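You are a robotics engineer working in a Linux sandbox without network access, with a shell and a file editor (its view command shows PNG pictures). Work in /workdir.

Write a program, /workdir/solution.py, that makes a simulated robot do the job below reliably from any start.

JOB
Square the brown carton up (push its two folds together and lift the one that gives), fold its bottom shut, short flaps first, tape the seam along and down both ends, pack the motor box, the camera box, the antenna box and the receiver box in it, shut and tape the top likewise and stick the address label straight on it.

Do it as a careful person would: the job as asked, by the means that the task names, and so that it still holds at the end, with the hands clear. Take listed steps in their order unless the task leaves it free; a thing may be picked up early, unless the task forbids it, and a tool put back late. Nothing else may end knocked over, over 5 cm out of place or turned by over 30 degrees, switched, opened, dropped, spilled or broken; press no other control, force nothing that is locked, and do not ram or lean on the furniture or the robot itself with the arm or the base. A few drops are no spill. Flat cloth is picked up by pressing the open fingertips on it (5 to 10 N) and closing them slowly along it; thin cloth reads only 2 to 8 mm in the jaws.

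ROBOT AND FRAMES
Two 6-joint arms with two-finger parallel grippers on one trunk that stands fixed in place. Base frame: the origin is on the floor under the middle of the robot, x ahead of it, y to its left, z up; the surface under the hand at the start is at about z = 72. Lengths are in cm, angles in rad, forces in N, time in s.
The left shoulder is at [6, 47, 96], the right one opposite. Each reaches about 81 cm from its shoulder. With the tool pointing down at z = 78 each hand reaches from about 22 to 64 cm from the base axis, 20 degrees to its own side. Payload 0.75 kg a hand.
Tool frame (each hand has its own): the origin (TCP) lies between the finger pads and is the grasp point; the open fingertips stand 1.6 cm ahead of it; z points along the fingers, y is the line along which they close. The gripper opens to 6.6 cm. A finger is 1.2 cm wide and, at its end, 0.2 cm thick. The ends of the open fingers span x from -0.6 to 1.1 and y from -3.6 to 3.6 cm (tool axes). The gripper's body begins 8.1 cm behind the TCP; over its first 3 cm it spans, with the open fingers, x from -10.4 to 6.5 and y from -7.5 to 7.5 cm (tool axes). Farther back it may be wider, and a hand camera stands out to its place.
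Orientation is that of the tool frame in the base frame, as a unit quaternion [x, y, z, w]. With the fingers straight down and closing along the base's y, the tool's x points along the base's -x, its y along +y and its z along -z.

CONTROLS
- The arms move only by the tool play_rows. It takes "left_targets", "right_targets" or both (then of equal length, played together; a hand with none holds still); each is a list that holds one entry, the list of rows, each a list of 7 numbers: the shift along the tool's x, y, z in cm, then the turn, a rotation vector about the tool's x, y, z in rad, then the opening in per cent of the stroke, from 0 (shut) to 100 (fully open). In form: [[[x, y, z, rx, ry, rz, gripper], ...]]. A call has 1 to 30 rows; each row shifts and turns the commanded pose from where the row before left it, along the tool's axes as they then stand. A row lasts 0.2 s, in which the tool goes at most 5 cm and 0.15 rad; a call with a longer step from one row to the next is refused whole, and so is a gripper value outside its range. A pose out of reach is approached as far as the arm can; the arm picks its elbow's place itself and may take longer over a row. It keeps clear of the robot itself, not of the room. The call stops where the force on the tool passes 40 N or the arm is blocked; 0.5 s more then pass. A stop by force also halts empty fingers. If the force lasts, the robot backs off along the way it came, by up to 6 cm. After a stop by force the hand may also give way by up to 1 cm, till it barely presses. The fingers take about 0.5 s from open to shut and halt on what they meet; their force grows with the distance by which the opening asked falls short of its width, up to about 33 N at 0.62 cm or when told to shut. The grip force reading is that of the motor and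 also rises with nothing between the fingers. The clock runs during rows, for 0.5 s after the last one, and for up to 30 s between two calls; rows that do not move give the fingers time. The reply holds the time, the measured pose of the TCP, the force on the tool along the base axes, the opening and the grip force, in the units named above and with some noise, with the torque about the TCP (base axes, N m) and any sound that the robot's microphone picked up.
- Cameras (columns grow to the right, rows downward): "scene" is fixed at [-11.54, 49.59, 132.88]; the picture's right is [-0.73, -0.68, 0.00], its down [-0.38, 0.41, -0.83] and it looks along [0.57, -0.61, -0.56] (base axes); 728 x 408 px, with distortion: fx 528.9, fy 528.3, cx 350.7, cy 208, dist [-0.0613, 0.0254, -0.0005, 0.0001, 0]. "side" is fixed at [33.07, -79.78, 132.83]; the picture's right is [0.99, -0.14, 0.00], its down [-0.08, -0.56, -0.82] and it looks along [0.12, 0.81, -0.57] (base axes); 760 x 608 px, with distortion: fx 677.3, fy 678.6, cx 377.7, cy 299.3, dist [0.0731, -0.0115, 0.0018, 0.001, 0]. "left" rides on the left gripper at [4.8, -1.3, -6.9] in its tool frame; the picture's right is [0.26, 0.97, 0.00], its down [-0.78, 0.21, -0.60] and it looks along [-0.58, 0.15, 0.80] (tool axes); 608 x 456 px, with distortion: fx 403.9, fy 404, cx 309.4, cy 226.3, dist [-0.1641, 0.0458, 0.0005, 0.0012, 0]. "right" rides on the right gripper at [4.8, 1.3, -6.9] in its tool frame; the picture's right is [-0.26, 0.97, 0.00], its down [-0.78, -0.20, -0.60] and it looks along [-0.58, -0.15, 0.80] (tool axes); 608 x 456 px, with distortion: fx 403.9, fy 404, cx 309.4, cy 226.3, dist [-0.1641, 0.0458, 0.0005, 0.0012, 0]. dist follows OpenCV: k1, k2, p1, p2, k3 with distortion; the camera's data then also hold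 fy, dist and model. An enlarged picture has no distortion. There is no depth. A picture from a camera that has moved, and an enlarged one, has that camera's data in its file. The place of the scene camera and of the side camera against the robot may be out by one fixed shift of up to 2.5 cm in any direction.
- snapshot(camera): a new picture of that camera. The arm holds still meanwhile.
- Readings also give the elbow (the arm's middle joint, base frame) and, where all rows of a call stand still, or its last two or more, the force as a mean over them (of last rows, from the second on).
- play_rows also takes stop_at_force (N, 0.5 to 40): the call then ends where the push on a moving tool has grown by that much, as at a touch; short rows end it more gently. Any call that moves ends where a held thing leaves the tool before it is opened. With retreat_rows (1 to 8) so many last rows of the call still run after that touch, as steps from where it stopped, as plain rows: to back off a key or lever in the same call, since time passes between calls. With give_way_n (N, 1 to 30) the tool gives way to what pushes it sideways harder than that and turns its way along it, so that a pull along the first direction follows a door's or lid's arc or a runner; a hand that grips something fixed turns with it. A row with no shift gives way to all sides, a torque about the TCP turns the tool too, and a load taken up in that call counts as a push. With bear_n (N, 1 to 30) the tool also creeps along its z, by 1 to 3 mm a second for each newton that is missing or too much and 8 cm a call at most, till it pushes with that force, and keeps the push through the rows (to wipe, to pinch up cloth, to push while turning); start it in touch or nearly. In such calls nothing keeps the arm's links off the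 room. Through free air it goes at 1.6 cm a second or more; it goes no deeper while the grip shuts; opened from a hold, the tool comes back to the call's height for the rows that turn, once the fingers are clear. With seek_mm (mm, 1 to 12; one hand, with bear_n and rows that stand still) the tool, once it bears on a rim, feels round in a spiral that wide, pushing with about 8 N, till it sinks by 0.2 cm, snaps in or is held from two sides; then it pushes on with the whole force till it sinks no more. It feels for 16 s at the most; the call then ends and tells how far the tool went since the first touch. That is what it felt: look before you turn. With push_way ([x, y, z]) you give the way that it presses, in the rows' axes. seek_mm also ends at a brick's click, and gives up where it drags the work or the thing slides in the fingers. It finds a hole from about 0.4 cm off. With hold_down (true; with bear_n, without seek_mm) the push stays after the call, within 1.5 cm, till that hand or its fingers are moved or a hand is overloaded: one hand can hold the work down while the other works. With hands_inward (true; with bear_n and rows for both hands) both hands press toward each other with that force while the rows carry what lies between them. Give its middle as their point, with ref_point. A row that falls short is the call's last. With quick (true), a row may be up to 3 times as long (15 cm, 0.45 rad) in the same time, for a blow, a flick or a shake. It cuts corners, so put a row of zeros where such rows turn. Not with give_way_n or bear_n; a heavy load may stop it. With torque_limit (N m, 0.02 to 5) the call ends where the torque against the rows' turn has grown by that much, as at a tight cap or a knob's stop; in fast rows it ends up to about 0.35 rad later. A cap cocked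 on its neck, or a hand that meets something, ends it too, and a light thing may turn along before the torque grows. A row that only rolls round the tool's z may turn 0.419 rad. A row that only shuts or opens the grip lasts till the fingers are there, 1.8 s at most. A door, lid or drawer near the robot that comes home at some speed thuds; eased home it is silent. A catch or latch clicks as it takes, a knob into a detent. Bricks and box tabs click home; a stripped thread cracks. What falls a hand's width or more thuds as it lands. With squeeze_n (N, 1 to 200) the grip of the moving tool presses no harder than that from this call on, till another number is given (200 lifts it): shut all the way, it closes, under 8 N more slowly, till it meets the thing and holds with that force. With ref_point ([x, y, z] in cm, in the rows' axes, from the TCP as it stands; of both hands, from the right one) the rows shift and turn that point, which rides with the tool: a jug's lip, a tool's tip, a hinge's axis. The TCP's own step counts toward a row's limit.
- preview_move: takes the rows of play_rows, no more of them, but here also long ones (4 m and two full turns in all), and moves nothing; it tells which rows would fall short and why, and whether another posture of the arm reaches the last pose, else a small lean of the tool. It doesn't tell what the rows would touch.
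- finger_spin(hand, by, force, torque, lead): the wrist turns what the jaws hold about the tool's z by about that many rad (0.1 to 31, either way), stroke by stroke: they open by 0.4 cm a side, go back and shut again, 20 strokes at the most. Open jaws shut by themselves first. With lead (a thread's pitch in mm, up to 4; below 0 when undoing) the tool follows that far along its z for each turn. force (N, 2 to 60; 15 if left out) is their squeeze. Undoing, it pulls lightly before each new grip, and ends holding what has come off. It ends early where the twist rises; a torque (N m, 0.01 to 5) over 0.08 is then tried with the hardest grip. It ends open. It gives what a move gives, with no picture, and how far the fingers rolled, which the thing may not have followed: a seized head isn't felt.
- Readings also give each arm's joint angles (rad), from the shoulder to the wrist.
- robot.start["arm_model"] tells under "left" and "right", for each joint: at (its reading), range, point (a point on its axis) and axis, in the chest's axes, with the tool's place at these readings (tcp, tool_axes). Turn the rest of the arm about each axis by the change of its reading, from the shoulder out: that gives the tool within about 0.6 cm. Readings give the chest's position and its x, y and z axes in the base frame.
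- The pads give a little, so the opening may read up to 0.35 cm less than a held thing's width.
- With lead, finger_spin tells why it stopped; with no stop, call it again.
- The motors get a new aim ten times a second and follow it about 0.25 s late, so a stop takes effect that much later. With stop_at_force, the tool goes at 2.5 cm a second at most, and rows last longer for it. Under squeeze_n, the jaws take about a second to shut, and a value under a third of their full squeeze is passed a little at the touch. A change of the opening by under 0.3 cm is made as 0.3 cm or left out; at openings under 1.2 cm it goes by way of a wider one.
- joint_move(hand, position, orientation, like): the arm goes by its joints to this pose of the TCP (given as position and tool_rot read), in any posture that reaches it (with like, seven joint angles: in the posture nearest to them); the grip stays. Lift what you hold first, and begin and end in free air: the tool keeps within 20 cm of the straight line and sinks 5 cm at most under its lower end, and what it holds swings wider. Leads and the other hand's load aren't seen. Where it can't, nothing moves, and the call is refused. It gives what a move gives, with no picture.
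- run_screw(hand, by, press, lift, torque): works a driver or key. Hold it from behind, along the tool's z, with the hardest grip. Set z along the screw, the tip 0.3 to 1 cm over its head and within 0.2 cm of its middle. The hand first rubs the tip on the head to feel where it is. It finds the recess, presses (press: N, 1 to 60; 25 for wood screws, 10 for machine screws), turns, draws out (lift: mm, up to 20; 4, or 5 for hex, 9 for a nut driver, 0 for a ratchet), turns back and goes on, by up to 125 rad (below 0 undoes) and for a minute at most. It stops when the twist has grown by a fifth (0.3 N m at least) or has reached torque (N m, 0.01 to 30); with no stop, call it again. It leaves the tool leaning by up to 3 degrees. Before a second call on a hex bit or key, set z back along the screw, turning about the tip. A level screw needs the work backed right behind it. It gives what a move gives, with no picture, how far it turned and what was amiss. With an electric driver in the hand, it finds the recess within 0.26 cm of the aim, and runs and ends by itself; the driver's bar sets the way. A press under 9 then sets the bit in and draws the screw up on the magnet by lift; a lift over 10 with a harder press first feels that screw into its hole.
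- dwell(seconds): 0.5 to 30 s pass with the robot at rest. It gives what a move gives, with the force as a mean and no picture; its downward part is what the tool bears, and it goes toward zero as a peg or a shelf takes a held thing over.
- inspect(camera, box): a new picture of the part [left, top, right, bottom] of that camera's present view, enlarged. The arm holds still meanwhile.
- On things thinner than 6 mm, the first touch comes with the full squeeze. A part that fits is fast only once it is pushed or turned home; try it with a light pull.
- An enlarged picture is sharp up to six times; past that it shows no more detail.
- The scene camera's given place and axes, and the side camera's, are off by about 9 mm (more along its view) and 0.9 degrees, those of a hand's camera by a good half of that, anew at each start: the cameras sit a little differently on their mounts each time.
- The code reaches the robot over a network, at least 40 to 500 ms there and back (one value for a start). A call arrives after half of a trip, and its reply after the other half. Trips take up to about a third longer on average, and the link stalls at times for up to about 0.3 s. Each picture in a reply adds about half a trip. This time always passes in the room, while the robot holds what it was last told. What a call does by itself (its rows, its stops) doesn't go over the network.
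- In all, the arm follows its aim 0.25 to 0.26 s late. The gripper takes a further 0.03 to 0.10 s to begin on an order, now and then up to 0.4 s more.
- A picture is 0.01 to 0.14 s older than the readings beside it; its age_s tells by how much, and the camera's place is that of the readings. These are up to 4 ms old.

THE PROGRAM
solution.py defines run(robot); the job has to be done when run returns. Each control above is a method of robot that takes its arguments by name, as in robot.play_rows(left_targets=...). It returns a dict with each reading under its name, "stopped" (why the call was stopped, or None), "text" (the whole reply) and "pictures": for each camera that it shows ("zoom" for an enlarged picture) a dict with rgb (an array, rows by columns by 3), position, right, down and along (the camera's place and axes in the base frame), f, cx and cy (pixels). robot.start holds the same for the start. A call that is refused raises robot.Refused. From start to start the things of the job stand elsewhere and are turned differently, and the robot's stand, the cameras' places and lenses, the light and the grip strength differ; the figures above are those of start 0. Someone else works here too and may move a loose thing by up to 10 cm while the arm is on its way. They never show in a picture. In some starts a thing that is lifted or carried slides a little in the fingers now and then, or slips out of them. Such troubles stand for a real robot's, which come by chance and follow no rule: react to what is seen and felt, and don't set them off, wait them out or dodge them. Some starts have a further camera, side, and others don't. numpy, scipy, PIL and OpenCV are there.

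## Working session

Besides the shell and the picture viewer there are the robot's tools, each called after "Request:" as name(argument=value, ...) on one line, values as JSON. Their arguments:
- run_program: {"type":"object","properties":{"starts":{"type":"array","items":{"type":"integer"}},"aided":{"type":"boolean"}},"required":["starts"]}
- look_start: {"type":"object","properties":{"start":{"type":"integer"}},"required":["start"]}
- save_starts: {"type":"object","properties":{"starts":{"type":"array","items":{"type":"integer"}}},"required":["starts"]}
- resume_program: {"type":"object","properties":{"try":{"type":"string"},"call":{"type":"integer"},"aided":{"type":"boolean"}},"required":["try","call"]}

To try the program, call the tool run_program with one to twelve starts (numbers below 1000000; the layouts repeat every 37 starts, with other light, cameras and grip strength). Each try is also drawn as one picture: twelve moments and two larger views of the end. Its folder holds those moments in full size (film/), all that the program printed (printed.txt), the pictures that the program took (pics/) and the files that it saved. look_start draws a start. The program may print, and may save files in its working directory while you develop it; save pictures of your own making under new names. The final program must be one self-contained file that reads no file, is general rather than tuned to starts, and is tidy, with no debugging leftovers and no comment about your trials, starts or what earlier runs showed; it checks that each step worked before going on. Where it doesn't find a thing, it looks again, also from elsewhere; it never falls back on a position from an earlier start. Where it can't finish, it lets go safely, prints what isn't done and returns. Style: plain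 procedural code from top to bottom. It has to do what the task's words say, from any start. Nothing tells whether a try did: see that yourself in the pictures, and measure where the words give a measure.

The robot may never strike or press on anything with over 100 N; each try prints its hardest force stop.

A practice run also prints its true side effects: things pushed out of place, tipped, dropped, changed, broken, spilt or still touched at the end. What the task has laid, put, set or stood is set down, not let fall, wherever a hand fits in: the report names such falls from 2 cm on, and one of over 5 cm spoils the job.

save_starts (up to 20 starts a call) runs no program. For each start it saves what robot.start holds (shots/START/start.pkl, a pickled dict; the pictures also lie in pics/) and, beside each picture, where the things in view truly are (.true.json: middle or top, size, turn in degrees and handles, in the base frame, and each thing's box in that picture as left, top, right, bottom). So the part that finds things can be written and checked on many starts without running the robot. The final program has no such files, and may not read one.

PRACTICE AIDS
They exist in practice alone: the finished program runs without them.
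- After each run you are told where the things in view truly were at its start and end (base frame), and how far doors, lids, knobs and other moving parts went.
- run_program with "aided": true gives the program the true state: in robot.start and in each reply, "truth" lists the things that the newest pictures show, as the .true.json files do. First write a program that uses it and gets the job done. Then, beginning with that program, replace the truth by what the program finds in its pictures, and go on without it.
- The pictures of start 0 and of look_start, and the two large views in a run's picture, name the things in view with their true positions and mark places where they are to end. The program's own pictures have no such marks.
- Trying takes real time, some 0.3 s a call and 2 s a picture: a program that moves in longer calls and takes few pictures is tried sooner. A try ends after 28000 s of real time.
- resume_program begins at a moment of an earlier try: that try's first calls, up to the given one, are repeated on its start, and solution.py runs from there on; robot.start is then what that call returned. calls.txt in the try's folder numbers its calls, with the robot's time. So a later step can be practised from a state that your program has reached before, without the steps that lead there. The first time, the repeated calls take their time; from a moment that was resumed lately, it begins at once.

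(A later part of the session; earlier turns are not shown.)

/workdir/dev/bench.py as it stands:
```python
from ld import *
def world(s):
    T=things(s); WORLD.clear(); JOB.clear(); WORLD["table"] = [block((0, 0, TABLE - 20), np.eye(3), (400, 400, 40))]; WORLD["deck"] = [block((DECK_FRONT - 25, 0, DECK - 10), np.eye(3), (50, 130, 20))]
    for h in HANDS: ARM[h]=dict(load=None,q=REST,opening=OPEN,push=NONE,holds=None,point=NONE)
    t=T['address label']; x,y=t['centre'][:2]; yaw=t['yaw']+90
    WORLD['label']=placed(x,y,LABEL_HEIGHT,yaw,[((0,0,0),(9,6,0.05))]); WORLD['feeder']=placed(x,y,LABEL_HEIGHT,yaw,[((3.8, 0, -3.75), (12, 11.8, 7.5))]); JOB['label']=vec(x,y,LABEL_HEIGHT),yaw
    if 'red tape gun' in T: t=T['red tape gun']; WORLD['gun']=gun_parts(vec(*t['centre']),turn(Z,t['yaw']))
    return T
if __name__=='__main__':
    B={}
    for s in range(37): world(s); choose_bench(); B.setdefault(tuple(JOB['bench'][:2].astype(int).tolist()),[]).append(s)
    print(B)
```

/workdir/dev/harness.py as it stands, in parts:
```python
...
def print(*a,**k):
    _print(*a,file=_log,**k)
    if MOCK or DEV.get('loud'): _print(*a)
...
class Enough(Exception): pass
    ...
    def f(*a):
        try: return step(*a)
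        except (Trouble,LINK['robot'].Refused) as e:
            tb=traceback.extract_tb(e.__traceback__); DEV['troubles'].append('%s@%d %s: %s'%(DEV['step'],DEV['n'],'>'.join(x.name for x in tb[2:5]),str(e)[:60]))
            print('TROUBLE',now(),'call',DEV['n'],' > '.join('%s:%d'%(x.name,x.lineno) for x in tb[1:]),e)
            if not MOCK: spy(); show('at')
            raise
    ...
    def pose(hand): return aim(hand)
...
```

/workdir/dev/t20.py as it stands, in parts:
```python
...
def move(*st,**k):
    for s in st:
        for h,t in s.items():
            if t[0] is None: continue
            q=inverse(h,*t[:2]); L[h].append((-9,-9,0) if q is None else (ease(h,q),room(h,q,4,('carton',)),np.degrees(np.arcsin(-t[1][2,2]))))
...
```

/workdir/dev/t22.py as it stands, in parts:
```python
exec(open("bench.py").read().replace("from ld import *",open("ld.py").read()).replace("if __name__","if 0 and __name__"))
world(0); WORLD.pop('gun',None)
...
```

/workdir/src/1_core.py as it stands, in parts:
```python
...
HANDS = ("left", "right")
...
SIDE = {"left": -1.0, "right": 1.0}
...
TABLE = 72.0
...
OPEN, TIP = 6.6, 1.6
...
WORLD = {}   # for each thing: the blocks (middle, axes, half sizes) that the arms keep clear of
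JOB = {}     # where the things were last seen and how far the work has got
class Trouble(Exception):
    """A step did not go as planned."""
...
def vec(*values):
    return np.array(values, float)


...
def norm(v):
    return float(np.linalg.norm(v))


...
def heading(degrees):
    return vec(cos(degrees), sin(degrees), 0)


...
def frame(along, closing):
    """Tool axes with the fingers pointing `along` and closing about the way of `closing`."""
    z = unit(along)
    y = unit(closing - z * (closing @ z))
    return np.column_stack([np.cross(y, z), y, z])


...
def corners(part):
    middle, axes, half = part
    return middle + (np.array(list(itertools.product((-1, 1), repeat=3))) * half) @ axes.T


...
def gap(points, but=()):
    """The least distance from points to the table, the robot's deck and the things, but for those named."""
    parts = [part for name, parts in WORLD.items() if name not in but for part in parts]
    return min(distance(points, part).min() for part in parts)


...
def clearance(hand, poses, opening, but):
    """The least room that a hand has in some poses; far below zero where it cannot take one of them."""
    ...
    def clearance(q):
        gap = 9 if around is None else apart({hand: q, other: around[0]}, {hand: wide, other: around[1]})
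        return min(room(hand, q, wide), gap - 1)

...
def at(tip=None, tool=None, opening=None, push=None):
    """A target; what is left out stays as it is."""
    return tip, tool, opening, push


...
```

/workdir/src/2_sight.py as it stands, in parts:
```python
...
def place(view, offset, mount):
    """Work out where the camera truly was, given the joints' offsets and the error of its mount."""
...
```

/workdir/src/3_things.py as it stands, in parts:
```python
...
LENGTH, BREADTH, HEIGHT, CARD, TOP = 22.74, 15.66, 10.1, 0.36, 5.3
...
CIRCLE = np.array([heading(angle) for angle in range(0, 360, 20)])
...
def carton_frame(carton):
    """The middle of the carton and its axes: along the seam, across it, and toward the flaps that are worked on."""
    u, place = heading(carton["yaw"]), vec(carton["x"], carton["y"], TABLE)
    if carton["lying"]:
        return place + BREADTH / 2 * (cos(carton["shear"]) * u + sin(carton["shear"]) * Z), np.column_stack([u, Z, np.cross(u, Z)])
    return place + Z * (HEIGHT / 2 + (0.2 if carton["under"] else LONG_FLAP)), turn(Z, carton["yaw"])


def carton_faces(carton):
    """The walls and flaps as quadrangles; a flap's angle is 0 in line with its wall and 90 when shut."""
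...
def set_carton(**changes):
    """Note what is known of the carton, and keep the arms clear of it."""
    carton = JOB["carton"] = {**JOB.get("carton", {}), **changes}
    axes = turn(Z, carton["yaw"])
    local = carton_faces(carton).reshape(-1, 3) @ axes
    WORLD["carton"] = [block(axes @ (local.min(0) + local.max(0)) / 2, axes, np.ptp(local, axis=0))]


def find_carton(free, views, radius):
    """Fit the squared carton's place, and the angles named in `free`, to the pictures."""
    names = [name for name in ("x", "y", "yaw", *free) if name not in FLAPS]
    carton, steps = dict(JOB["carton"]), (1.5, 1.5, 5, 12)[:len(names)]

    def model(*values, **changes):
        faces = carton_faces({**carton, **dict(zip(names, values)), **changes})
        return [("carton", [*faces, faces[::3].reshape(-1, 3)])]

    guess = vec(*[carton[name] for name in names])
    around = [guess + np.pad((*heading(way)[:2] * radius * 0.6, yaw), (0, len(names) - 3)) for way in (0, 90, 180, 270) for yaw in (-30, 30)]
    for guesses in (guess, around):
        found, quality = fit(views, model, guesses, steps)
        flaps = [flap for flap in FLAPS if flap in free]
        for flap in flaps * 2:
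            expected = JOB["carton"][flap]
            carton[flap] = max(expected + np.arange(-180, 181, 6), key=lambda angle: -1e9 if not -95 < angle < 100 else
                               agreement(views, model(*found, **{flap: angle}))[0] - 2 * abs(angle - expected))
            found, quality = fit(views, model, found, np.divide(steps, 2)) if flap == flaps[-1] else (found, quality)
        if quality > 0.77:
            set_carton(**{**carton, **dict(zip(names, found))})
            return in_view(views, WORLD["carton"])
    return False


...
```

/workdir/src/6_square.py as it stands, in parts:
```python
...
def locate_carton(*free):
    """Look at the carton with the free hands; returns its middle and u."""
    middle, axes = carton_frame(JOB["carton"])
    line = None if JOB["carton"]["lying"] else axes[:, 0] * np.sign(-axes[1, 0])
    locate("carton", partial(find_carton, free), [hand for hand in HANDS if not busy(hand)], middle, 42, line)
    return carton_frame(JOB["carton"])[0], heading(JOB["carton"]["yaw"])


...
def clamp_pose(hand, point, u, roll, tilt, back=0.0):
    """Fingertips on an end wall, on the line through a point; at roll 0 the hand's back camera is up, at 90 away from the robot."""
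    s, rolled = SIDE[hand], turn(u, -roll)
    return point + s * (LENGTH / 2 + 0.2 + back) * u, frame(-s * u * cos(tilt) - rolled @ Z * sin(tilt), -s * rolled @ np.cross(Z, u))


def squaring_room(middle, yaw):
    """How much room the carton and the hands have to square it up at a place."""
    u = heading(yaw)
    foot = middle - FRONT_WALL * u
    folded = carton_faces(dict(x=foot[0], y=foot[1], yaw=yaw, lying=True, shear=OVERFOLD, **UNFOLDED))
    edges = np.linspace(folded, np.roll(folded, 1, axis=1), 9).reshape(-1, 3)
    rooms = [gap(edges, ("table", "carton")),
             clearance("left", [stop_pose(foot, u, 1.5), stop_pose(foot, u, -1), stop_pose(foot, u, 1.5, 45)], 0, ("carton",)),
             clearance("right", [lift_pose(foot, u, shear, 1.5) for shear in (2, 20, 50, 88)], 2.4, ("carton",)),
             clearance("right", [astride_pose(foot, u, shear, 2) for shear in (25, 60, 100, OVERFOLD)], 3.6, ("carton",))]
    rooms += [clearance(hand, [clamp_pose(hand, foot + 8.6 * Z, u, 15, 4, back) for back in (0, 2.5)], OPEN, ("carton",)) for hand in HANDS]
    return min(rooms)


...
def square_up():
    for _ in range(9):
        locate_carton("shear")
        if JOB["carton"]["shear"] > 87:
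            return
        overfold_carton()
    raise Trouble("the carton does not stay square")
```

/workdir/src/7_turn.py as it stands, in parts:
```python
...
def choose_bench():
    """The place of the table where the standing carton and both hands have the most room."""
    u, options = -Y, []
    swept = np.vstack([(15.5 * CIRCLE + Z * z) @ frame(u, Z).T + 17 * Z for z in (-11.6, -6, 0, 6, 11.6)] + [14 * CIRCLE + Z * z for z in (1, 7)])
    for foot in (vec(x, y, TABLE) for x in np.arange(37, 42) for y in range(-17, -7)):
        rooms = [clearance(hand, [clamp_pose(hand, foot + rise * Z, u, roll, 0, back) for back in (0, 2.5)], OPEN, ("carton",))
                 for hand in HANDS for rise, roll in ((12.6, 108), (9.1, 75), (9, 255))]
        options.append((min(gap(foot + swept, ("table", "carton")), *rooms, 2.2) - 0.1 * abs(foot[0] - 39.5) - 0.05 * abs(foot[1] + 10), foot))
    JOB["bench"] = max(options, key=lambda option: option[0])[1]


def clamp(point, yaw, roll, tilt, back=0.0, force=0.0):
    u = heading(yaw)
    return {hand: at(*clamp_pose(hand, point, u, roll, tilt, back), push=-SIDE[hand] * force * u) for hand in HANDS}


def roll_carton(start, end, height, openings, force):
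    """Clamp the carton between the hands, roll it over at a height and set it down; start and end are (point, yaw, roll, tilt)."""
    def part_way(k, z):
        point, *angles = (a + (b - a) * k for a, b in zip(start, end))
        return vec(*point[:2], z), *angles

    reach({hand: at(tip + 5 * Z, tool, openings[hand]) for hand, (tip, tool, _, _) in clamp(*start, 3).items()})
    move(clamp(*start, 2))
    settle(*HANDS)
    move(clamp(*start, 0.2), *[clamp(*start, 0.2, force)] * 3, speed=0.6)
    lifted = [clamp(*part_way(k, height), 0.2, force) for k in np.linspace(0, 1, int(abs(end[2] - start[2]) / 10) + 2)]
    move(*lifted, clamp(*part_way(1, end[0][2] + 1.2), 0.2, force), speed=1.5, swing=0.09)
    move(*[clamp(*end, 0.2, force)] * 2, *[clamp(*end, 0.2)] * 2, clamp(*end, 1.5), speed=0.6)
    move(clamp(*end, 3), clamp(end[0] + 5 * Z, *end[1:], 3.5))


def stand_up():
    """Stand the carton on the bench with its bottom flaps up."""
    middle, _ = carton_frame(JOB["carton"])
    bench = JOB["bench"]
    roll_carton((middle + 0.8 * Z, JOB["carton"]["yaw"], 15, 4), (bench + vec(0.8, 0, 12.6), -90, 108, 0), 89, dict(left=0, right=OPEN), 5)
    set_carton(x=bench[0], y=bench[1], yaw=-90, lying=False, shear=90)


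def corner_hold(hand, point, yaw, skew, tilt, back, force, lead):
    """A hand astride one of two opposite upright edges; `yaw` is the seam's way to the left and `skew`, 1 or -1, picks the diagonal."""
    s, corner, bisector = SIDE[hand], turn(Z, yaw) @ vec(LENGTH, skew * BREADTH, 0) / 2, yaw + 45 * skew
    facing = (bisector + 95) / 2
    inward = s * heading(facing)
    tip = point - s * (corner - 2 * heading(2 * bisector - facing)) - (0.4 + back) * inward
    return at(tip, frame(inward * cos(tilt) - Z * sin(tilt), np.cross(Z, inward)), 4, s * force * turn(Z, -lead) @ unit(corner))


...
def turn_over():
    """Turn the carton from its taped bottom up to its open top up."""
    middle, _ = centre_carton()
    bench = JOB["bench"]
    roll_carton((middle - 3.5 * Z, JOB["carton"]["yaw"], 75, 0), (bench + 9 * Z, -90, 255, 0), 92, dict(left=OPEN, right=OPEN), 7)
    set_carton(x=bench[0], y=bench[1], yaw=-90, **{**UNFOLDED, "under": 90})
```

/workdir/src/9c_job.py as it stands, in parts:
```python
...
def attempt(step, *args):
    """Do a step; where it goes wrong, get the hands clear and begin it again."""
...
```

```bash
cd /workdir && sed -i 's/u, 15, 4, back/u, 12, 7, back/' src/6_square.py && sed -i 's/(12.6, 108)/(12.6, 102)/; s/\["yaw"\], 15, 4), (bench + vec(0.8, 0, 12.6), -90, 108, 0)/["yaw"], 12, 7), (bench + vec(0.8, 0, 12.6), -90, 102, 0)/' src/7_turn.py && cd dev && python3 bench.py; cat > t23.py <<'E'
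exec(open("bench.py").read().replace("from ld import *",open("ld.py").read()).replace("if __name__","if 0 and __name__"))
for s in range(37):
    world(s)
    goals = [(vec(x, y, TABLE), yaw) for x in (39.5, 37.5, 41.5) for y in range(-16, -35, -2) for yaw in (-90, -83, -97)]
    rooms = [min(squaring_room(*goal), 3) for goal in goals]
    merits = [clear - 0.04 * norm(place - vec(40,-18,72)) - 0.15 * abs(place[0] - 39.5) - 0.04 * abs(turned + 90) for clear, (place, turned) in zip(rooms, goals)]
    k=np.argmax(merits); print(s,goals[k][0][:2],goals[k][1],'%.1f'%rooms[k],end=' | ')
E
python3 t23.py
```

```text
{(37, -10): [0, 7, 27], (38, -10): [1, 9, 33], (37, -17): [2, 10, 14, 31, 36], (37, -16): [3, 15, 23], (39, -10): [4, 5, 6, 8, 12, 13, 16, 19, 20, 21, 22, 25, 26, 28, 29, 32, 34], (38, -9): [11], (39, -11): [17, 18], (38, -15): [24], (37, -11): [30], (39, -13): [35]}
0 [ 39.5 -26. ] -90 3.0 | 1 [ 39.5 -18. ] -90 3.0 | 2 [ 39.5 -24. ] -90 3.0 | 3 [ 39.5 -22. ] -90 3.0 | 4 [ 39.5 -18. ] -90 3.0 | 5 [ 39.5 -18. ] -90 3.0 | 6 [ 39.5 -18. ] -90 3.0 | 7 [ 39.5 -28. ] -83 3.0 | 8 [ 39.5 -18. ] -90 3.0 | 9 [ 39.5 -20. ] -90 3.0 | 10 [ 39.5 -24. ] -90 3.0 | 11 [ 39.5 -28. ] -83 3.0 | 12 [ 39.5 -24. ] -90 3.0 | 13 [ 37.5 -26. ] -90 3.0 | 14 [ 39.5 -26. ] -90 3.0 | 15 [ 39.5 -24. ] -90 3.0 | 16 [ 39.5 -18. ] -90 3.0 | 17 [ 39.5 -18. ] -90 3.0 | 18 [ 39.5 -18. ] -90 3.0 | 19 [ 39.5 -16. ] -83 3.0 | 20 [ 37.5 -24. ] -90 3.0 | 21 [ 39.5 -16. ] -83 3.0 | 22 [ 39.5 -18. ] -90 3.0 | 23 [ 39.5 -28. ] -83 3.0 | 24 [ 39.5 -20. ] -90 3.0 | 25 [ 39.5 -16. ] -83 3.0 | 26 [ 39.5 -28. ] -90 3.0 | 27 [ 39.5 -30. ] -83 2.8 | 28 [ 39.5 -16. ] -90 2.9 | 29 [ 39.5 -18. ] -90 3.0 | 30 [ 37.5 -30. ] -83 1.3 | 31 [ 39.5 -24. ] -90 3.0 | 32 [ 39.5 -18. ] -90 3.0 | 33 [ 39.5 -16. ] -83 3.0 | 34 [ 39.5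 -18. ] -90 3.0 | 35 [ 39.5 -18. ] -90 3.0 | 36 [ 39.5 -24. ] -90 3.0 | 
```

```bash
cd /workdir/dev && cat > t24.py <<'E'
exec(open("bench.py").read().replace("from ld import *",open("ld.py").read()).replace("if __name__","if 0 and __name__"))
u=-Y
swept = np.vstack([(15.5 * CIRCLE + Z * z) @ frame(u, Z).T + 17 * Z for z in (-11.6, -6, 0, 6, 11.6)] + [14 * CIRCLE + Z * z for z in (1, 7)])
for s in (0,2,3,7,10,12,13,14,15,20,23,24,27,30,31,35,36):
    world(s); choose_bench(); f=JOB['bench']; c=corners(WORLD['feeder'][0])
    print(s,f[:2],'feeder',c[:,0].min().round(),c[:,1].min().round(),'swept %.1f'%gap(f+swept,('table','carton')),*['%s%d %.1f'%(h[0],roll,clearance(h,[clamp_pose(h,f+rise*Z,u,roll,0,b) for b in (0,2.5)],OPEN,('carton',))) for h in HANDS for rise,roll in ((12.6,90),(12.6,102),(9.1,75),(9,255))])
E
python3 t24.py
```

```text
0 [ 37. -10.] feeder 52.0 7.0 swept 2.5 l90 3.3 l102 2.5 l75 2.9 l255 4.8 r90 10.6 r102 11.0 r75 10.1 r255 4.8
2 [ 37. -17.] feeder 50.0 11.0 swept 2.5 l90 2.9 l102 1.4 l75 2.4 l255 4.8 r90 10.6 r102 11.0 r75 10.1 r255 4.8
3 [ 37. -16.] feeder 51.0 13.0 swept 2.5 l90 3.5 l102 2.9 l75 3.1 l255 4.8 r90 10.6 r102 11.0 r75 10.1 r255 4.8
7 [ 37. -10.] feeder 51.0 6.0 swept 2.5 l90 2.8 l102 0.6 l75 2.4 l255 4.8 r90 10.6 r102 11.0 r75 10.1 r255 4.8
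10 [ 37. -17.] feeder 50.0 11.0 swept 2.5 l90 2.9 l102 1.4 l75 2.4 l255 4.8 r90 10.6 r102 11.0 r75 10.1 r255 4.8
12 [ 39. -10.] feeder 48.0 12.0 swept 4.5 l90 2.8 l102 0.3 l75 1.0 l255 0.9 r90 12.6 r102 13.0 r75 12.1 r255 6.8
13 [ 39. -10.] feeder 46.0 10.0 swept 4.5 l90 2.5 l102 0.3 l75 0.8 l255 0.5 r90 12.6 r102 13.0 r75 12.1 r255 6.8
14 [ 37. -17.] feeder 50.0 9.0 swept 2.5 l90 3.0 l102 1.3 l75 2.5 l255 4.8 r90 10.6 r102 11.0 r75 10.1 r255 4.8
15 [ 37. -16.] feeder 51.0 11.0 swept 2.5 l90 3.1 l102 2.2 l75 2.8 l255 4.8 r90 10.6 r102 11.0 r75 10.1 r255 4.8
20 [ 39. -10.] feeder 46.0 11.0 swept 4.5 l90 2.2 l102 0.3 l75 0.3 l255 0.5 r90 12.6 r102 13.0 r75 12.1 r255 6.8
23 [ 37. -16.] feeder 44.0 14.0 swept 2.5 l90 2.5 l102 1.5 l75 0.9 l255 3.1 r90 10.6 r102 11.0 r75 10.1 r255 4.8
24 [ 38. -15.] feeder 48.0 17.0 swept 3.5 l90 3.8 l102 2.8 l75 2.6 l255 4.8 r90 11.6 r102 12.0 r75 11.1 r255 5.8
27 [ 37. -10.] feeder 43.0 6.0 swept 2.5 l90 1.6 l102 0.3 l75 0.2 l255 0.2 r90 10.6 r102 11.0 r75 10.1 r255 4.8
30 [ 37. -11.] feeder 49.0 -1.0 swept 1.3 l90 2.9 l102 0.9 l75 2.5 l255 3.6 r90 10.6 r102 11.0 r75 10.1 r255 4.8
31 [ 37. -17.] feeder 51.0 12.0 swept 2.5 l90 3.6 l102 2.6 l75 3.2 l255 4.8 r90 10.6 r102 11.0 r75 10.1 r255 4.8
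35 [ 39. -13.] feeder 47.0 21.0 swept 4.5 l90 3.6 l102 3.9 l75 2.4 l255 4.6 r90 12.6 r102 13.0 r75 12.1 r255 6.8
36 [ 37. -17.] feeder 50.0 12.0 swept 2.5 l90 3.3 l102 2.4 l75 2.9 l255 4.8 r90 10.6 r102 11.0 r75 10.1 r255 4.8
```

```bash
cd /workdir && python3 - <<'E'
p='src/7_turn.py'; s=open(p).read()
s=s.replace("(12.6, 102)","(12.6, 85)")
s=s.replace('''def clamp(point, yaw, roll, tilt, back=0.0, force=0.0):
    u = heading(yaw)
    return {hand: at(*clamp_pose(hand, point, u, roll, tilt, back), push=-SIDE[hand] * force * u) for hand in HANDS}
''','''def clamp(point, yaw, rolls, tilt, back=0.0, force=0.0):
    u = heading(yaw)
    return {hand: at(*clamp_pose(hand, point, u, roll, tilt, back), push=-SIDE[hand] * force * u) for hand, roll in zip(HANDS, rolls)}
''')
s=s.replace("(point, yaw, roll, tilt).","(point, yaw, rolls, tilt).").replace("int(abs(end[2] - start[2]) / 10) + 2","int(max(end[2] - start[2]) / 10) + 2")
a=s.index("def stand_up"); b=s.index("def corner_hold")
s=s[:a]+'''def stand_up():
    """Square the lying carton and stand it on the bench with its bottom flaps up; the shut left hand is only a pivot."""
    square_up()
    lying, middle, bench = JOB["carton"], carton_frame(JOB["carton"])[0], JOB["bench"]
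    start, end = (middle + 0.8 * Z, lying["yaw"], vec(12, 12), 7), (bench + vec(0.8, 0, 12.6), -90, vec(85, 106), 0)
    roll_carton(start, end, 89, dict(left=0, right=OPEN), 5)
    set_carton(x=bench[0], y=bench[1], yaw=-90, lying=False, shear=90)
    try:
        locate_carton()
    except Trouble:
        set_carton(**lying)
        raise Trouble("the carton has not stood up") from None


'''+s[b:]
s=s.replace('''JOB["carton"]["yaw"], 75, 0), (bench + 9 * Z, -90, 255, 0)''','''JOB["carton"]["yaw"], vec(75, 75), 0), (bench + 9 * Z, -90, vec(255, 255), 0)''')
open(p,'w').write(s)
E
grep -n "square_up\|stand_up" src/*.py; cat src/5_boxes.py src/9a_pack.py src/9b_label.py
```

```text
src/6_square.py:197:def square_up():
src/7_turn.py:35:def stand_up():
src/7_turn.py:37:    square_up()
src/9c_job.py:59:    attempt(square_up)
src/9c_job.py:61:    attempt(stand_up)
# ---------------------------------------------------------------- the boxes

PARKING = {"antenna box": (3.5, 4.8), "receiver box": (3.5, -4.8), "motor box": (13.5, 4.8), "camera box": (13.5, -4.8)}


def locate_box(name, hands):
    middle = JOB[name][0]
    hand = min(hands, key=lambda hand: norm(middle - shoulder(hand)) + 5 * SIDE[hand])
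    return locate(name, lambda views, radius: find_box(name, views, middle, radius), [hand], middle + 2 * Z, 30)


def box_pose(place, tip, tool):
    """A pose given in the axes of a box that stands at a place (middle of its foot, yaw), put in the base frame."""
    middle, yaw = place
    return middle + turn(Z, yaw) @ tip, turn(Z, yaw) @ tool


def best_grasp(name, place):
    """The roomiest way to take a box from the table: (merit, hand, tip, tool, opening), in the axes of the box."""
    size = vec(*BOXES[name][1])
    options = []
    for across, skew, roll, tilt, slide, spare in itertools.product(
            (X, -X, Y, -Y), (0, -18, 18), (0, -13, 13), (0, -20, 20, -35, 35, -48, 48), (0, -1, 1), (2.4, 1.3)):
        closing, along = turn(Z, skew) @ across, np.cross(across, Z)
        wide = abs(across @ size) / cos(skew) / cos(roll) + 2 * abs(sin(skew))
        if wide < 5.8:
            tool = turn(along, roll) @ frame(np.cross(closing, Z) * sin(tilt) - Z * cos(tilt), closing)
            opening = min(wide + spare, OPEN)
            tip = (Z * max(size[2] - 2.2, 0.95, 0.8 + opening / 2 * abs(sin(roll)))
                   + along * (slide * (abs(along @ size) / 2 - 1.4) + along @ tool[:, 2]))
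            awkward = 0.01 * abs(tilt) + 0.25 * abs(slide) + 0.02 * abs(skew) + 0.04 * abs(roll)
            options.append((0.5 * (opening - wide) - awkward, tip, tool, opening))
    best = (-9.0, None, None, None, None)
    for (merit, tip, tool, opening), hand in itertools.product(sorted(options, key=lambda option: -option[0]), HANDS):
        if merit + 1.5 > best[0]:
            clear = clearance(hand, [above(*box_pose(place, tip, tool), rise) for rise in (0, 3, 6)], opening, (name, "carton"))
            if clear > 0.15:
                merit += min(clear, 1.5) - 0.1 * (box_pose(place, tip, tool)[1][:, 0] @ vec(1, 0, 1) > 0)
                best = max(best, (merit, hand, tip, tool, opening), key=lambda option: option[0])
    return best


def best_push(name):
    """The push that brings a box to the best place for a grasp: (merit there, hand, tool, from, to)."""
    (middle, yaw), size = JOB[name], vec(*BOXES[name][1])
    points = middle + skin(size * (-0.5, -0.5, 0), size * (0.5, 0.5, 1)) @ turn(Z, yaw).T
    best = (-9.0, None, None, None, None)
    for way in map(heading, range(0, 360, 30)):
        if middle[0] + 6 * way[0] < min(middle[0], 38) or min(gap(points + k * way, (name, "table", "carton")) for k in (2, 4, 6)) < 0.8:
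            continue
        rim = (size[:2] / 2 / (np.abs(way @ turn(Z, yaw))[:2] + 1e-6)).min()
        pushes = []
        for hand, tilt, azimuth, roll in itertools.product(HANDS, (10, 25, 38, 48), (-50, -25, 0, 25, 50), (0, 90, -90)):
            lean = bearing(middle - shoulder(hand)) + azimuth
            tool = frame(heading(lean) * sin(tilt) - Z * cos(tilt), heading(lean + 90 + roll))
            start = middle + Z - (rim + 1.5 + max(0, -way @ tool[:, 2]) * 1.5 * size[2]) * way
            poses = [above(start, tool, rise) for rise in (0, 3, 6)] + [(start + 4 * way, tool), (start + 7.5 * way, tool)]
            clear = clearance(hand, poses, 0, (name, "carton"))
            if clear > 0.8 and clearance(hand, poses[:2], 0, ("carton",)) > 0.3:
                pushes.append((min(clear, 2) - 0.02 * tilt, hand, tool, start, start + 7.5 * way))
        if pushes:
            merit = best_grasp(name, (middle + 5 * way, yaw))[0] - 0.5 * (gap(points + 5 * way, set(WORLD) - {"carton"}) < 0.5)
            best = max(best, (merit, *max(pushes, key=lambda push: push[0])[1:]), key=lambda option: option[0])
    return best


def reach_alone(hand, tip, tool, opening):
    travel({hand: (inverse(hand, tip, tool), opening), OTHER[hand]: (REST, OPEN)})


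def push_box(hand, tool, start, end):
    reach_alone(hand, *above(start, tool, 6), 0)
    go(hand, *above(start, tool, 1.5))
    settle(hand)
    move({hand: at(start)}, {hand: at(end)}, speed=1.2)
    move({hand: at(end + unit(start - end))}, {hand: at(*above(end + unit(start - end), tool, 6))})


def take_box(name, views, hand, tip, tool, opening):
    """Take a box by a grasp given in its axes and lift it clear."""
    size, (middle, yaw) = vec(*BOXES[name][1]), JOB[name]
    reach_alone(hand, *above(*box_pose(JOB[name], tip, tool), 6), opening)
    if not find_box(name, views + [picture(hand)], middle, 3) or norm(JOB[name][0] - middle) > 1.2:
        raise Trouble(f"the {name} is no longer where it was")
    JOB[name] = JOB[name][0], yaw + wrap(JOB[name][1] - yaw, 90 if size[0] == size[1] else 180)
    grasp = box_pose(JOB[name], tip, tool)
    go(hand, *above(*grasp, 3))
    settle(hand)
    go(hand, *grasp, speed=1.2)
    grip(hand, 0, 4)
    check_hold(hand, name)
    ARM[hand].update(load=(skin(size * (-0.5, -0.5, 0), size * (0.5, 0.5, 1)) - tip) @ tool, holds=(name, tip, tool, opening))
    WORLD.pop(name, None)
    go(hand, *above(*grasp, 6), speed=1.5)
    check_hold(hand, name)


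def check_hold(hand, name):
    if width(hand) < 1.5:
        raise Trouble(f"the {hand} hand does not hold the {name}")


def put_on_deck(hand):
    """Set the box that a hand holds on its place on the robot's deck."""
    name, tip, tool, opening = ARM[hand]["holds"]
    size, options = vec(*BOXES[name][1]), []
    for yaw in range(0, 360, 90):
        place = vec(*PARKING[name], DECK), yaw
        poses = [above(*box_pose(place, tip, tool), rise) for rise in (0, 6)]
        if clearance(hand, poses, opening, ("deck",)) > 0.5:
            askew = 9 * (yaw % 180 > 0 and size[0] > size[1])
            options.append((effort(inverse(hand, *poses[1]), ARM[hand]["q"]) + 3 * max(0, poses[1][1][0, 2]) + askew, yaw))
    if not options:
        raise Trouble(f"there is no room for the {name} on the deck")
    place = vec(*PARKING[name], DECK), min(options)[1]
    tip, tool = box_pose(place, tip, tool)
    reach({hand: at(tip + 6 * Z, tool)})
    go(hand, tip + 1.5 * Z)
    go(hand, tip - 0.1 * Z, speed=0.7)
    check_hold(hand, name)
    release(hand, opening)
    JOB[name], WORLD[name] = place, placed(*place[0], place[1], [(Z * size[2] / 2, size)])
    go(hand, *above(tip, tool, 6))


def park_box(name):
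    """Put a box on the robot's deck, out of the carton's way and in reach of the right hand."""
    for pushes in range(4):
        views = locate_box(name, HANDS)
        if JOB[name][0][2] == DECK:
            return
        merit, hand, tip, tool, opening = best_grasp(name, JOB[name])
        better, *push = best_push(name) if merit < 1.6 and pushes < 3 else (merit,)
        if better < merit + 0.4:
            break
        push_box(*push)
    if hand is None:
        raise Trouble(f"no hand can get at the {name}")
    take_box(name, views, hand, tip, tool, opening)
    put_on_deck(hand)


# ---------------------------------------------------------------- packing

PACKING = {"motor box": (2.2, -3.5), "camera box": (2.3, 3.4), "antenna box": (-5.7, -3.4), "receiver box": (-4.9, 2.6)}
FLOOR = TABLE + 0.8


def pack_box(name):
    """Set a box down in its corner of the carton; the hand leans toward the middle, where there is room for it."""
    middle, u = centre_carton(*FLAPS)
    if max(JOB["carton"]["near"], JOB["carton"]["far"]) > -18:
        bend_long_flaps(middle + 5.5 * Z, u, -72)
        middle, u = centre_carton(*FLAPS)
    (along, across), size, v = PACKING[name], vec(*BOXES[name][1]), np.cross(Z, u)
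    views = locate_box(name, ["right"])
    grasps = [(Z * max(size[2] - 1.8, 0.9) - (abs(along) - np.clip(abs(along), 2.5, 3.3)) * end * X, frame(-Z, -end * Y)) for end in (1, -1)]
    opening = min(size[1] + 2.2, OPEN)

    def merit(grasp):
        poses = [above(*box_pose(JOB[name], *grasp), rise) for rise in (0, 6)]
        clear = min(clearance("right", poses, opening, (name, "deck")), 1)
        return clear if clear < 0 else clear + min(ease("right", inverse("right", *poses[0])), 0.5) - 0.1 * poses[0][1][0, 0]

    tip, tool = max(grasps, key=merit)
    take_box(name, views, "right", tip, tool, opening)
    axes = turn(u, 12.5 * np.sign(across)) @ turn(Z, bearing(along * tool[0, 0] * u))
    foot = vec(*middle[:2], FLOOR + 0.11 * size[1]) + along * u + across * v
    tip, tool = foot + axes @ tip, axes @ tool
    reach({"right": at(tip + 21 * Z, tool)})
    go("right", tip + 12 * Z)
    settle("right")
    go("right", tip + 2 * Z, speed=1.5)
    go("right", tip - 0.2 * Z, speed=0.6)
    check_hold("right", name)
    if (pose("right")[0] - tip)[2] > 1:
        go("right", tip + 21 * Z, speed=2)
        raise Trouble(f"something is in the way of the {name}")
    release("right", size[1] + 1)
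    JOB[name] = foot, bearing(u)
    go("right", tip + 8 * Z, speed=2)
    total, count = agreement([picture("right")], [(BOXES[name][0], [corners(block(foot + size[2] / 2 * Z, turn(Z, bearing(u)), size))])])
    go("right", tip + 19 * Z)
    print('   in carton', total / (count + 1), count)
    if total <= -0.6 * count:
        raise Trouble(f"the {name} is not to be seen in the carton")


# ---------------------------------------------------------------- the label

def label_pose(middle, yaw, pitch, skew, roll, back=0.0):
    """The left hand's pinch on the near end of a label, which slopes away from it by `pitch`."""
    tool = turn(Z, yaw) @ turn(Y, pitch) @ turn(Z, skew) @ frame(X, roll * Z)
    return middle - 3.3 * heading(yaw) - back * unit(tool[:, 2] * (1, 1, 0)), tool


def label_place(side):
    """Where the leaflet shows the label: in the middle of one of the top's long flaps."""
    middle, axes = carton_frame(JOB["carton"])
    return middle + axes @ vec(0, 3.6 * side, TOP)


def best_pinch():
    """The roomiest way to take the label and lay it on: (merit, pitch at the feeder, side of the seam, pitch there, skew, roll)."""
    options = []
    for skew, roll in itertools.product((0, -20, 20, -40, 40, -60, 60), (1, -1)):
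        def taking(pitch):
            poses = [label_pose(JOB["label"][0] + rise * Z, JOB["label"][1], pitch, skew, roll, back) for back, rise in ((0, 0), (3, 0), (4, 6))]
            return min(clearance("left", poses, 2.6, ("label", "feeder")), clearance("left", poses[1:], 2.6, ("label",)), 2) - 0.03 * pitch

        def laying(way):
            poses = [label_pose(label_place(way[0]) + rise * Z, JOB["carton"]["yaw"], way[1], skew, roll, back) for back, rise in ((0, 2), (4, 2), (0, 8))]
            return min(clearance("left", poses, 0, ()), 1.2) - 0.02 * way[1]

        pitch, way = max((13, 22, 32), key=taking), max(itertools.product((-1, 1), (25, 35, 45)), key=laying)
        options.append((taking(pitch) + laying(way) - 0.015 * abs(skew), pitch, *way, skew, roll))
    print('   pinch', max(options))
    return max(options)


def push_carton_aside():
    """Push the shut carton a little to the right, away from the feeder."""
    middle, u = carton_frame(JOB["carton"])[0], heading(JOB["carton"]["yaw"])
    tip, tool = clamp_pose("left", middle + 3 * Z, u, 0, 10, 2.5)
    reach({"left": at(tip + 5 * Z, tool, OPEN)})
    move({"left": at(tip)}, {"left": at(tip + 7 * u, push=3 * u)}, {"left": at(tip + 4 * u, push=NONE)}, speed=1.2)
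    shift("left", 5 * Z - u)
    set_carton(x=middle[0] + 4.5 * u[0], y=middle[1] + 4.5 * u[1])


def take_label():
    """Pinch the end of the label that stands out of the feeder and peel it off."""
    def hold(back, rise=0.0):
        return label_pose(JOB["label"][0] + rise * Z, JOB["label"][1], pitch, *pinch[2:], back)

    for pushes_left in (2, 1, 0):
        locate_carton()
        place = JOB["label"][0]
        locate("label", lambda views, radius: find_label(views, place, radius, 0.8), ["left"], place, 30)
        merit, pitch, *pinch = best_pinch()
        if merit > 1.6 or not pushes_left:
            break
        push_carton_aside()
    reach({"left": at(*hold(4, 6), 2.6)})
    go("left", *hold(3))
    settle("left")
    go("left", *hold(0), speed=0.7)
    settle("left")
    grip("left", 0, 4)
    shift("left", 6 * Z - 4 * heading(JOB["label"][1]), speed=0.7)
    WORLD.pop("label", None)
    ARM["left"]["load"] = skin((-1.5, -3, -4), (7.5, 3, 0), 2) @ turn(Z, JOB["label"][1]).T @ aim("left")[1]
    JOB["pinch"] = pinch
    shift("left", 4 * Z); lab('taken')


def find_laid_label(slope, views, radius):
    """Find the label on the carton, and by what angle it is askew; its left end is raised by a slope."""
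    def sheet(x, y, yaw):
        return corners(block((x, y, TABLE + HEIGHT + CARD + 4.5 * sin(slope)), turn(Z, yaw) @ turn(Y, slope), (9, 6, 0.05)))

    patch = sheet(*label_place(JOB["pinch"][0])[:2], JOB["carton"]["yaw"])
    if not busy("left") and not find_carton((), [{**view, "hidden": view["hidden"] | cover(view, [patch], 10)} for view in views], radius):
        return False
    place, yaw, top = label_place(JOB["pinch"][0]), JOB["carton"]["yaw"], corners(WORLD["carton"][0])[1::2]
    found, _ = fit(views, lambda *x: [("white", [sheet(*x)]), ("brown", [top])], (*place[:2], yaw), (1, 1, 6))
    total, count = agreement(views, [("white", [sheet(*found)])])
    JOB["laid"] = vec(*found[:2], place[2]), found[2] - yaw
    print('   laid', JOB['laid'][0] - place, JOB['laid'][1], total / (count + 100))
    return total > 0.2 * (count + 100) and norm(JOB["laid"][0] - place) < 3.5


def sees_laid_label(slope):
    try:
        locate("label", partial(find_laid_label, slope), [hand for hand in HANDS if not busy(hand)], label_place(JOB["pinch"][0]), 40, -Y)
    except Trouble:
        return False
    return True


def press_label(points, opening):
    """Press the label down with the right hand's fingertips at one point after another, and stay on the last."""
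    u = heading(JOB["carton"]["yaw"])
    reach({"right": at(points[0] + 5 * Z, frame(-u * sin(14) - Z * cos(14), np.cross(Z, u)), opening)})
    go("right", points[0] + 1.5 * Z)
    settle("right")
    for before, point in zip(points[:1] + points, points):
        hovers = [{"right": at(place + 1.5 * Z, push=NONE)} for place in (before, point)]
        move(*hovers, *[{"right": at(point, push=-12 * Z)}] * 3, speed=0.8)


def lay_label():
    """Lay the label on the top and straighten it; the right hand holds it down while the left one comes off its glue."""
    def hold(rise, back=0.0):
        return label_pose(place + rise * Z, yaw, *pinch, back)

    _, u = locate_carton()
    side, *pinch = JOB["pinch"]
    place, yaw = label_place(side), bearing(u)
    reach({"left": at(*hold(8))})
    ARM["left"]["load"] = np.zeros((1, 3))
    for tries_left in (2, 1, 0):
        go("left", *hold(5.4))
        settle("left")
        go("left", *hold(1.4), speed=0.7); lab('down')
        laid, askew = JOB["laid"] if sees_laid_label(12) else (label_place(side), 0)
        if (abs(askew) < 4 and norm(laid - label_place(side)) < 1.4) or not tries_left:
            break
        shift("left", 4 * Z, speed=1)
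        place, yaw = place + label_place(side) - laid, yaw - askew
    press_label([laid + 3.2 * u, laid + 0.6 * u], 0); lab('pressed')
    release("left", 0.8)
    go("left", *hold(1.6, 4), speed=0.5)
    shift("left", 7 * Z - 5 * u)
    lift_off("right", 5 * Z); lab('free')


def stick_label():
    """Bring the label onto the carton, press all of it down, and see that it lies straight."""
    if not busy("left") and not ("pinch" in JOB and sees_laid_label(0)):
        take_label()
    if busy("left"):
        lay_label()
    if not sees_laid_label(0):
        raise Trouble("the label is not on the carton")
    laid, way = JOB["laid"][0], heading(JOB["carton"]["yaw"] + JOB["laid"][1])
    for opening, end in ((0, 3), (3.6, -3.4)):
        press_label([laid + along * way for along in (end, 0, -end)], opening)
        lift_off("right", 5 * Z)
    lab('end')
    if not sees_laid_label(0) or abs(JOB["laid"][1]) > 10:
        raise Trouble("the label does not lie straight on the carton")
```

```bash
cd /workdir && cat runs/1[01]*/log.txt | grep -o 'carton  x.* q=[0-9.]*' | grep -o 'q=.*' | sort | uniq -c | tr '\n' ' '; python3 - <<'E'
p='src/7_turn.py'; s=open(p).read()
s=s.replace('''    lying, middle, bench = JOB["carton"], carton_frame(JOB["carton"])[0], JOB["bench"]
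    start, end = (middle + 0.8 * Z, lying["yaw"],''','''    middle, bench = carton_frame(JOB["carton"])[0], JOB["bench"]
    start, end = (middle + 0.8 * Z, JOB["carton"]["yaw"],''')
s=s.replace('''    try:
        locate_carton()
    except Trouble:
        set_carton(**lying)
        raise Trouble("the carton has not stood up") from None
''','')
s=s.replace('''    move(clamp(*start, 0.2), *[clamp(*start, 0.2, force)] * 3, speed=0.6)
''','''    move(clamp(*start, 0.2), *[clamp(*start, 0.2, force)] * 3, clamp(start[0] + 1.5 * Z, *start[1:], 0.2, force), speed=0.6)
    check_clamp()
''')
s=s.replace('''speed=1.5, swing=0.09)
''','''speed=1.5, swing=0.09)
    check_clamp()
''')
s=s.replace('''def roll_carton(''','''def check_clamp():
    print('   span', norm(pose("left")[0] - pose("right")[0]))
    if abs(norm(pose("left")[0] - pose("right")[0]) - LENGTH) > 1.6:
        raise Trouble("the hands do not hold the carton")


def roll_carton(''')
open(p,'w').write(s)
p='src/9c_job.py'; s=open(p).read()
s=s.replace("    attempt(square_up)\n","")
open(p,'w').write(s)
p='src/6_square.py'; s=open(p).read()
s=s.replace('''    for _ in range(9):
        locate_carton("shear")
        if JOB["carton"]["shear"] > 87:''','''    for least in (88.5, 88.5, 88, 87, 86, 86, 86):
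        locate_carton("shear")
        if JOB["carton"]["shear"] > least:''')
open(p,'w').write(s)
p='src/3_things.py'; s=open(p).read()
s=s.replace('''        faces = carton_faces({**carton, **dict(zip(names, values)), **changes})
''','''        faces = carton_faces({**carton, **dict(zip(names, np.minimum(values, (999, 999, 999, 100)[:len(names)]))), **changes})
''')
s=s.replace('''    for guesses in (guess, around):
''','''    around += [guess + (0, aside, 0, 30 - guess[3]) for aside in (-8, 0, 8) if "shear" in free]
    for guesses, least in ((guess, 0.88), ([guess, *around], 0.77)):
''').replace("if quality > 0.77:","if quality > least:")
open(p,'w').write(s)
E
for s in 9 7 4; do cp runs/110_start$s/ck_square_up1.pkl runs/110_start$s/ck_stand_up1.pkl; done
dev/r 110_start4/ck_stand_up1.pkl fold_flaps1 && python3 dev/mock.py 4 110_start4/ck_stand_up1.pkl 2>&1 | tail -5
```

```text
      4 q=0.77       3 q=0.78       3 q=0.84       3 q=0.85       5 q=0.86      11 q=0.87      16 q=0.88      18 q=0.89      41 q=0.90      34 q=0.91      35 q=0.92      25 q=0.93      41 q=0.94      25 q=0.95      19 q=0.96       7 q=0.97       2 q=0.98       2 q=0.99 09:38:25
   span 23.54
   span 23.539999999999992
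CHECKPOINT fold_flaps1 call 124 t=255.8 real=1
END stand_up1 t 255.8 calls 124 real 1
MOCK OK 16 calls 255.8 s
```

```bash
cd /workdir && python3 - <<'E'
p='src/3_things.py'; s=open(p).read()
s=s.replace('''dict(zip(names, np.minimum(values, (999, 999, 999, 100)[:len(names)])))''','''dict(zip(names, values))''')
s=s.replace("if quality > least:","if quality > least and all(found[3:] < 100):")
open(p,'w').write(s)
E
dev/r 110_start4/ck_stand_up1.pkl fold_flaps1
```

```text
09:38:37
```

Request:
resume_program(try="110_start4", call=108, aided=true)

```text
start 4: the program ran to its end; ended at 263 s after 25 calls; force stops 0; side effects: ct motor is still touched; ct camera is still touched; ct antenna is still touched; ct receiver is still touched; picture: runs/114_start4/film.png
truly, at the start (base frame, cm): brown carton middle [46.4, -12.7, 72.2], turned -101.0 degrees; motor box middle [39.7, 24.0, 74.0], turned 100.0 degrees; brown carton inside top [42.0, -11.8, 79.8], turned -101.0 degrees; camera box middle [63.7, 9.4, 73.8], turned 94.0 degrees; antenna box middle [54.6, 8.3, 73.4], turned -168.0 degrees; receiver box middle [42.2, 11.5, 73.2], turned 96.0 degrees; address label middle [59.5, 24.2, 79.5], turned -91.0 degrees; brown carton front bottom flap middle [37.7, -11.0, 72.2], turned to 0.0 degrees (shut 90.0, open 0.0); brown carton back bottom flap middle [34.8, -25.7, 73.1], turned to 0.0 degrees (shut 90.0, open 0.0); brown carton left bottom flap middle [38.7, -7.6, 72.8], turned to 0.0 degrees (shut 90.0, open 0.0); brown carton right bottom flap middle [34.5, -29.2, 72.4], turned to -0.0 degrees (shut 90.0, open 0.0); brown carton back wall middle [43.5, -27.4, 73.1], turned to 178.0 degrees (shut 90.0, open 0.0); brown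 carton left wall middle [47.1, -9.3, 72.8], turned to 2.0 degrees (shut 90.0, open 0.0); label feeder middle [63.3, 24.1, 75.7], turned -91.0 degrees; brown carton right wall middle [42.8, -30.9, 72.4], turned to 2.0 degrees (shut 90.0, open 0.0); brown carton left top flap middle [55.4, -10.9, 72.8], turned to 0.0 degrees (shut 90.0, open 0.0)
truly, at the end (base frame, cm): brown carton middle [30.4, -10.3, 84.2], turned -88.0 degrees; motor box middle [14.0, 4.8, 85.3], turned 90.0 degrees; brown carton inside top [37.9, -10.1, 88.9], turned -88.0 degrees; camera box middle [13.9, -4.8, 85.1], turned 0.0 degrees; antenna box middle [4.2, 4.8, 84.7], turned -1.0 degrees; receiver box middle [3.8, -4.9, 84.5], turned -1.0 degrees; address label middle [59.5, 24.2, 79.5], turned -91.0 degrees; brown carton right bottom flap middle [38.1, -21.6, 92.9], turned to 0.0 degrees (shut 90.0, open 0.0); brown carton left bottom flap middle [37.5, 0.8, 92.9], turned to 0.0 degrees (shut 90.0, open 0.0); brown carton right wall middle [38.4, -21.6, 84.4], turned to 87.6 degrees (shut 90.0, open 0.0); brown carton left wall middle [37.8, 0.8, 84.4], turned to 87.6 degrees (shut 90.0, open 0.0); brown carton right top flap middle [38.6, -21.5, 76.0], turned to 0.2 degrees (shut 90.0, open 0.0); brown carton left top flap middle [38.0, 0.8, 75.9], turned to 0.5 degrees (shut 90.0, open 0.0); brown carton back bottom flap middle [45.5, -10.5, 93.5], turned to 0.0 degrees (shut 90.0, open 0.0); brown carton back wall middle [45.8, -10.5, 84.7], turned to 92.4 degrees (shut 90.0, open 0.0); brown carton front bottom flap middle [30.2, -10.3, 93.1], turned to 0.2 degrees (shut 90.0, open 0.0)
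truly, parts that move: brown carton front bottom flap turns from 90 (shut) to 0 (open) degrees: 0 at the start, 0 to 0.2 on the way, 0.2 at the end; brown carton back bottom flap turns from 90 (shut) to 0 (open) degrees: 0 at the start, 0 to 0 on the way, 0 at the end; brown carton left bottom flap turns from 90 (shut) to 0 (open) degrees: 0 at the start, 0 to 0 on the way, 0 at the end; brown carton right bottom flap turns from 90 (shut) to 0 (open) degrees: -0 at the start, -0 to -0 on the way, 0 at the end; brown carton back wall turns from 90 (shut) to 0 (open) degrees: 178 at the start, 45 to 178 on the way, 92.4 at the end; brown carton left wall turns from 90 (shut) to 0 (open) degrees: 2 at the start, 2 to 135.1 on the way, 87.6 at the end; brown carton right wall turns from 90 (shut) to 0 (open) degrees: 2 at the start, 2 to 135.1 on the way, 87.6 at the end; brown carton left top flap turns from 90 (shut) to 0 (open) degrees: 0 at the start, 0 to 0.5 on the way, 0.5 at the end
END stand_up1 t 263.0 calls 133 real 188
```

```bash
cd /workdir && cat runs/114_start4/log.txt | cut -c1-170 | head -70;  dev/r 110_start6/ck_tape_half1.pkl turn_over1; python3 dev/mock.py 6 110_start6/ck_tape_half1.pkl | tail -2
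```

```text
     207.9 carton  x 39.6 y -7.0 yaw -89.0 S28 err [-0.1  0.2 -0.1] yaw 0.0 q=0.96 cpu 0.3
     242.0 carton  x 40.1 y -10.1 yaw -87.0 S90 err [-0.   0.1 -0. ] yaw 1.0 q=0.96 cpu 0.2
   span 22.86167842668297
   span 22.779571009961376
   carton [30.4, -10.3, 84.2] -88.0 88 Bb=0 Fb=0.2 Lb=0 Rb=0
CHECKPOINT fold_flaps1 call 133 t=263.0 real=188
09:42:20
END tape_half2 t 599.5 calls 288 real 6
MOCK OK 86 calls 599.5 s
```

Request:
resume_program(try="110_start6", call=202, aided=true)

```text
start 6: the program ran to its end; ended at 996 s after 335 calls; force stops 0; side effects: ct motor is still touched; ct camera is still touched; ct antenna is still touched; ct receiver is still touched; picture: runs/115_start6/film.png
truly, at the start (base frame, cm): brown carton middle [40.4, -7.2, 72.2], turned -54.0 degrees; motor box middle [33.6, 22.9, 74.0], turned -8.0 degrees; brown carton inside top [36.8, -9.8, 79.8], turned -54.0 degrees; camera box middle [36.2, 12.9, 73.8], turned 126.0 degrees; antenna box middle [47.3, 23.4, 73.4], turned -162.0 degrees; receiver box middle [51.4, 13.0, 73.2], turned -38.0 degrees; address label middle [61.7, 19.1, 79.5], turned -112.0 degrees; brown carton left bottom flap middle [31.5, -9.3, 72.8], turned to 0.0 degrees (shut 90.0, open 0.0); brown carton front bottom flap middle [33.2, -12.4, 72.2], turned to 0.0 degrees (shut 90.0, open 0.0); brown carton left wall middle [38.4, -4.3, 72.8], turned to 2.0 degrees (shut 90.0, open 0.0); brown carton back bottom flap middle [42.0, -24.5, 73.1], turned to 0.0 degrees (shut 90.0, open 0.0); brown carton back wall middle [49.2, -19.3, 73.1], turned to 178.0 degrees (shut 90.0, open 0.0); brown carton left top flap middle [45.2, 0.6, 72.8], turned to 0.0 degrees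 (shut 90.0, open 0.0); brown carton front top flap middle [47.6, -2.0, 72.2], turned to 0.0 degrees (shut 90.0, open 0.0); brown carton right bottom flap middle [44.4, -27.1, 72.4], turned to -0.0 degrees (shut 90.0, open 0.0); brown carton right wall middle [51.3, -22.2, 72.4], turned to 2.0 degrees (shut 90.0, open 0.0)
truly, at the end (base frame, cm): brown carton middle [48.0, -11.1, 84.6], turned 85.0 degrees; motor box middle [13.4, 4.8, 85.3], turned -90.0 degrees; brown carton inside top [40.4, -10.4, 89.1], turned 85.0 degrees; camera box middle [13.2, -4.8, 85.1], turned -180.0 degrees; antenna box middle [3.7, 4.9, 84.7], turned 180.0 degrees; receiver box middle [3.6, -4.7, 84.5], turned 179.0 degrees; address label middle [61.7, 19.1, 79.5], turned -112.0 degrees; brown carton back bottom flap middle [36.5, -10.0, 89.6], turned to 91.0 degrees (shut 90.0, open 0.0); brown carton back wall middle [32.7, -9.6, 84.6], turned to 90.6 degrees (shut 90.0, open 0.0); brown carton left bottom flap middle [39.8, -17.8, 88.7], turned to 99.2 degrees (shut 90.0, open 0.0); brown carton right bottom flap middle [41.0, -2.9, 88.5], turned to 102.1 degrees (shut 90.0, open 0.0); brown carton front bottom flap middle [44.2, -10.8, 89.7], turned to 90.8 degrees (shut 90.0, open 0.0); brown carton left wall middle [39.4, -21.5, 84.6], turned to 89.4 degrees (shut 90.0, open 0.0)
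truly, parts that move: brown carton left bottom flap turns from 90 (shut) to 0 (open) degrees: 0 at the start, 0 to 100.4 on the way, 99.2 at the end; brown carton front bottom flap turns from 90 (shut) to 0 (open) degrees: 0 at the start, 0 to 90.8 on the way, 90.8 at the end; brown carton left wall turns from 90 (shut) to 0 (open) degrees: 2 at the start, 2 to 89.4 on the way, 89.4 at the end; brown carton back bottom flap turns from 90 (shut) to 0 (open) degrees: 0 at the start, 0 to 91 on the way, 91 at the end; brown carton back wall turns from 90 (shut) to 0 (open) degrees: 178 at the start, 90.6 to 178 on the way, 90.6 at the end; brown carton left top flap turns from 90 (shut) to 0 (open) degrees: 0 at the start, 0 to 1.1 on the way, 1.1 at the end; brown carton front top flap turns from 90 (shut) to 0 (open) degrees: 0 at the start, -4.1 to 6.1 on the way, 1.7 at the end; brown carton right bottom flap turns from 90 (shut) to 0 (open) degrees: -0 at the start, -0 to 102.2 on the way, 102.1 at the end
END tape_half2 t 995.5 calls 537 real 638 
 tape_half1@255 locate: the tape is not to be seen 
 tape_half2@391 run_tape>move>play: stopped in row 1 (right hand): the held thing left the tool; 
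 tape_half2@414 take_gun>check_gun: the right hand does not hold the tape gun 
 tape_half2@474 locate: the tape is not to be seen 
 tape_half2@533 locate: the tape is not to be seen
```

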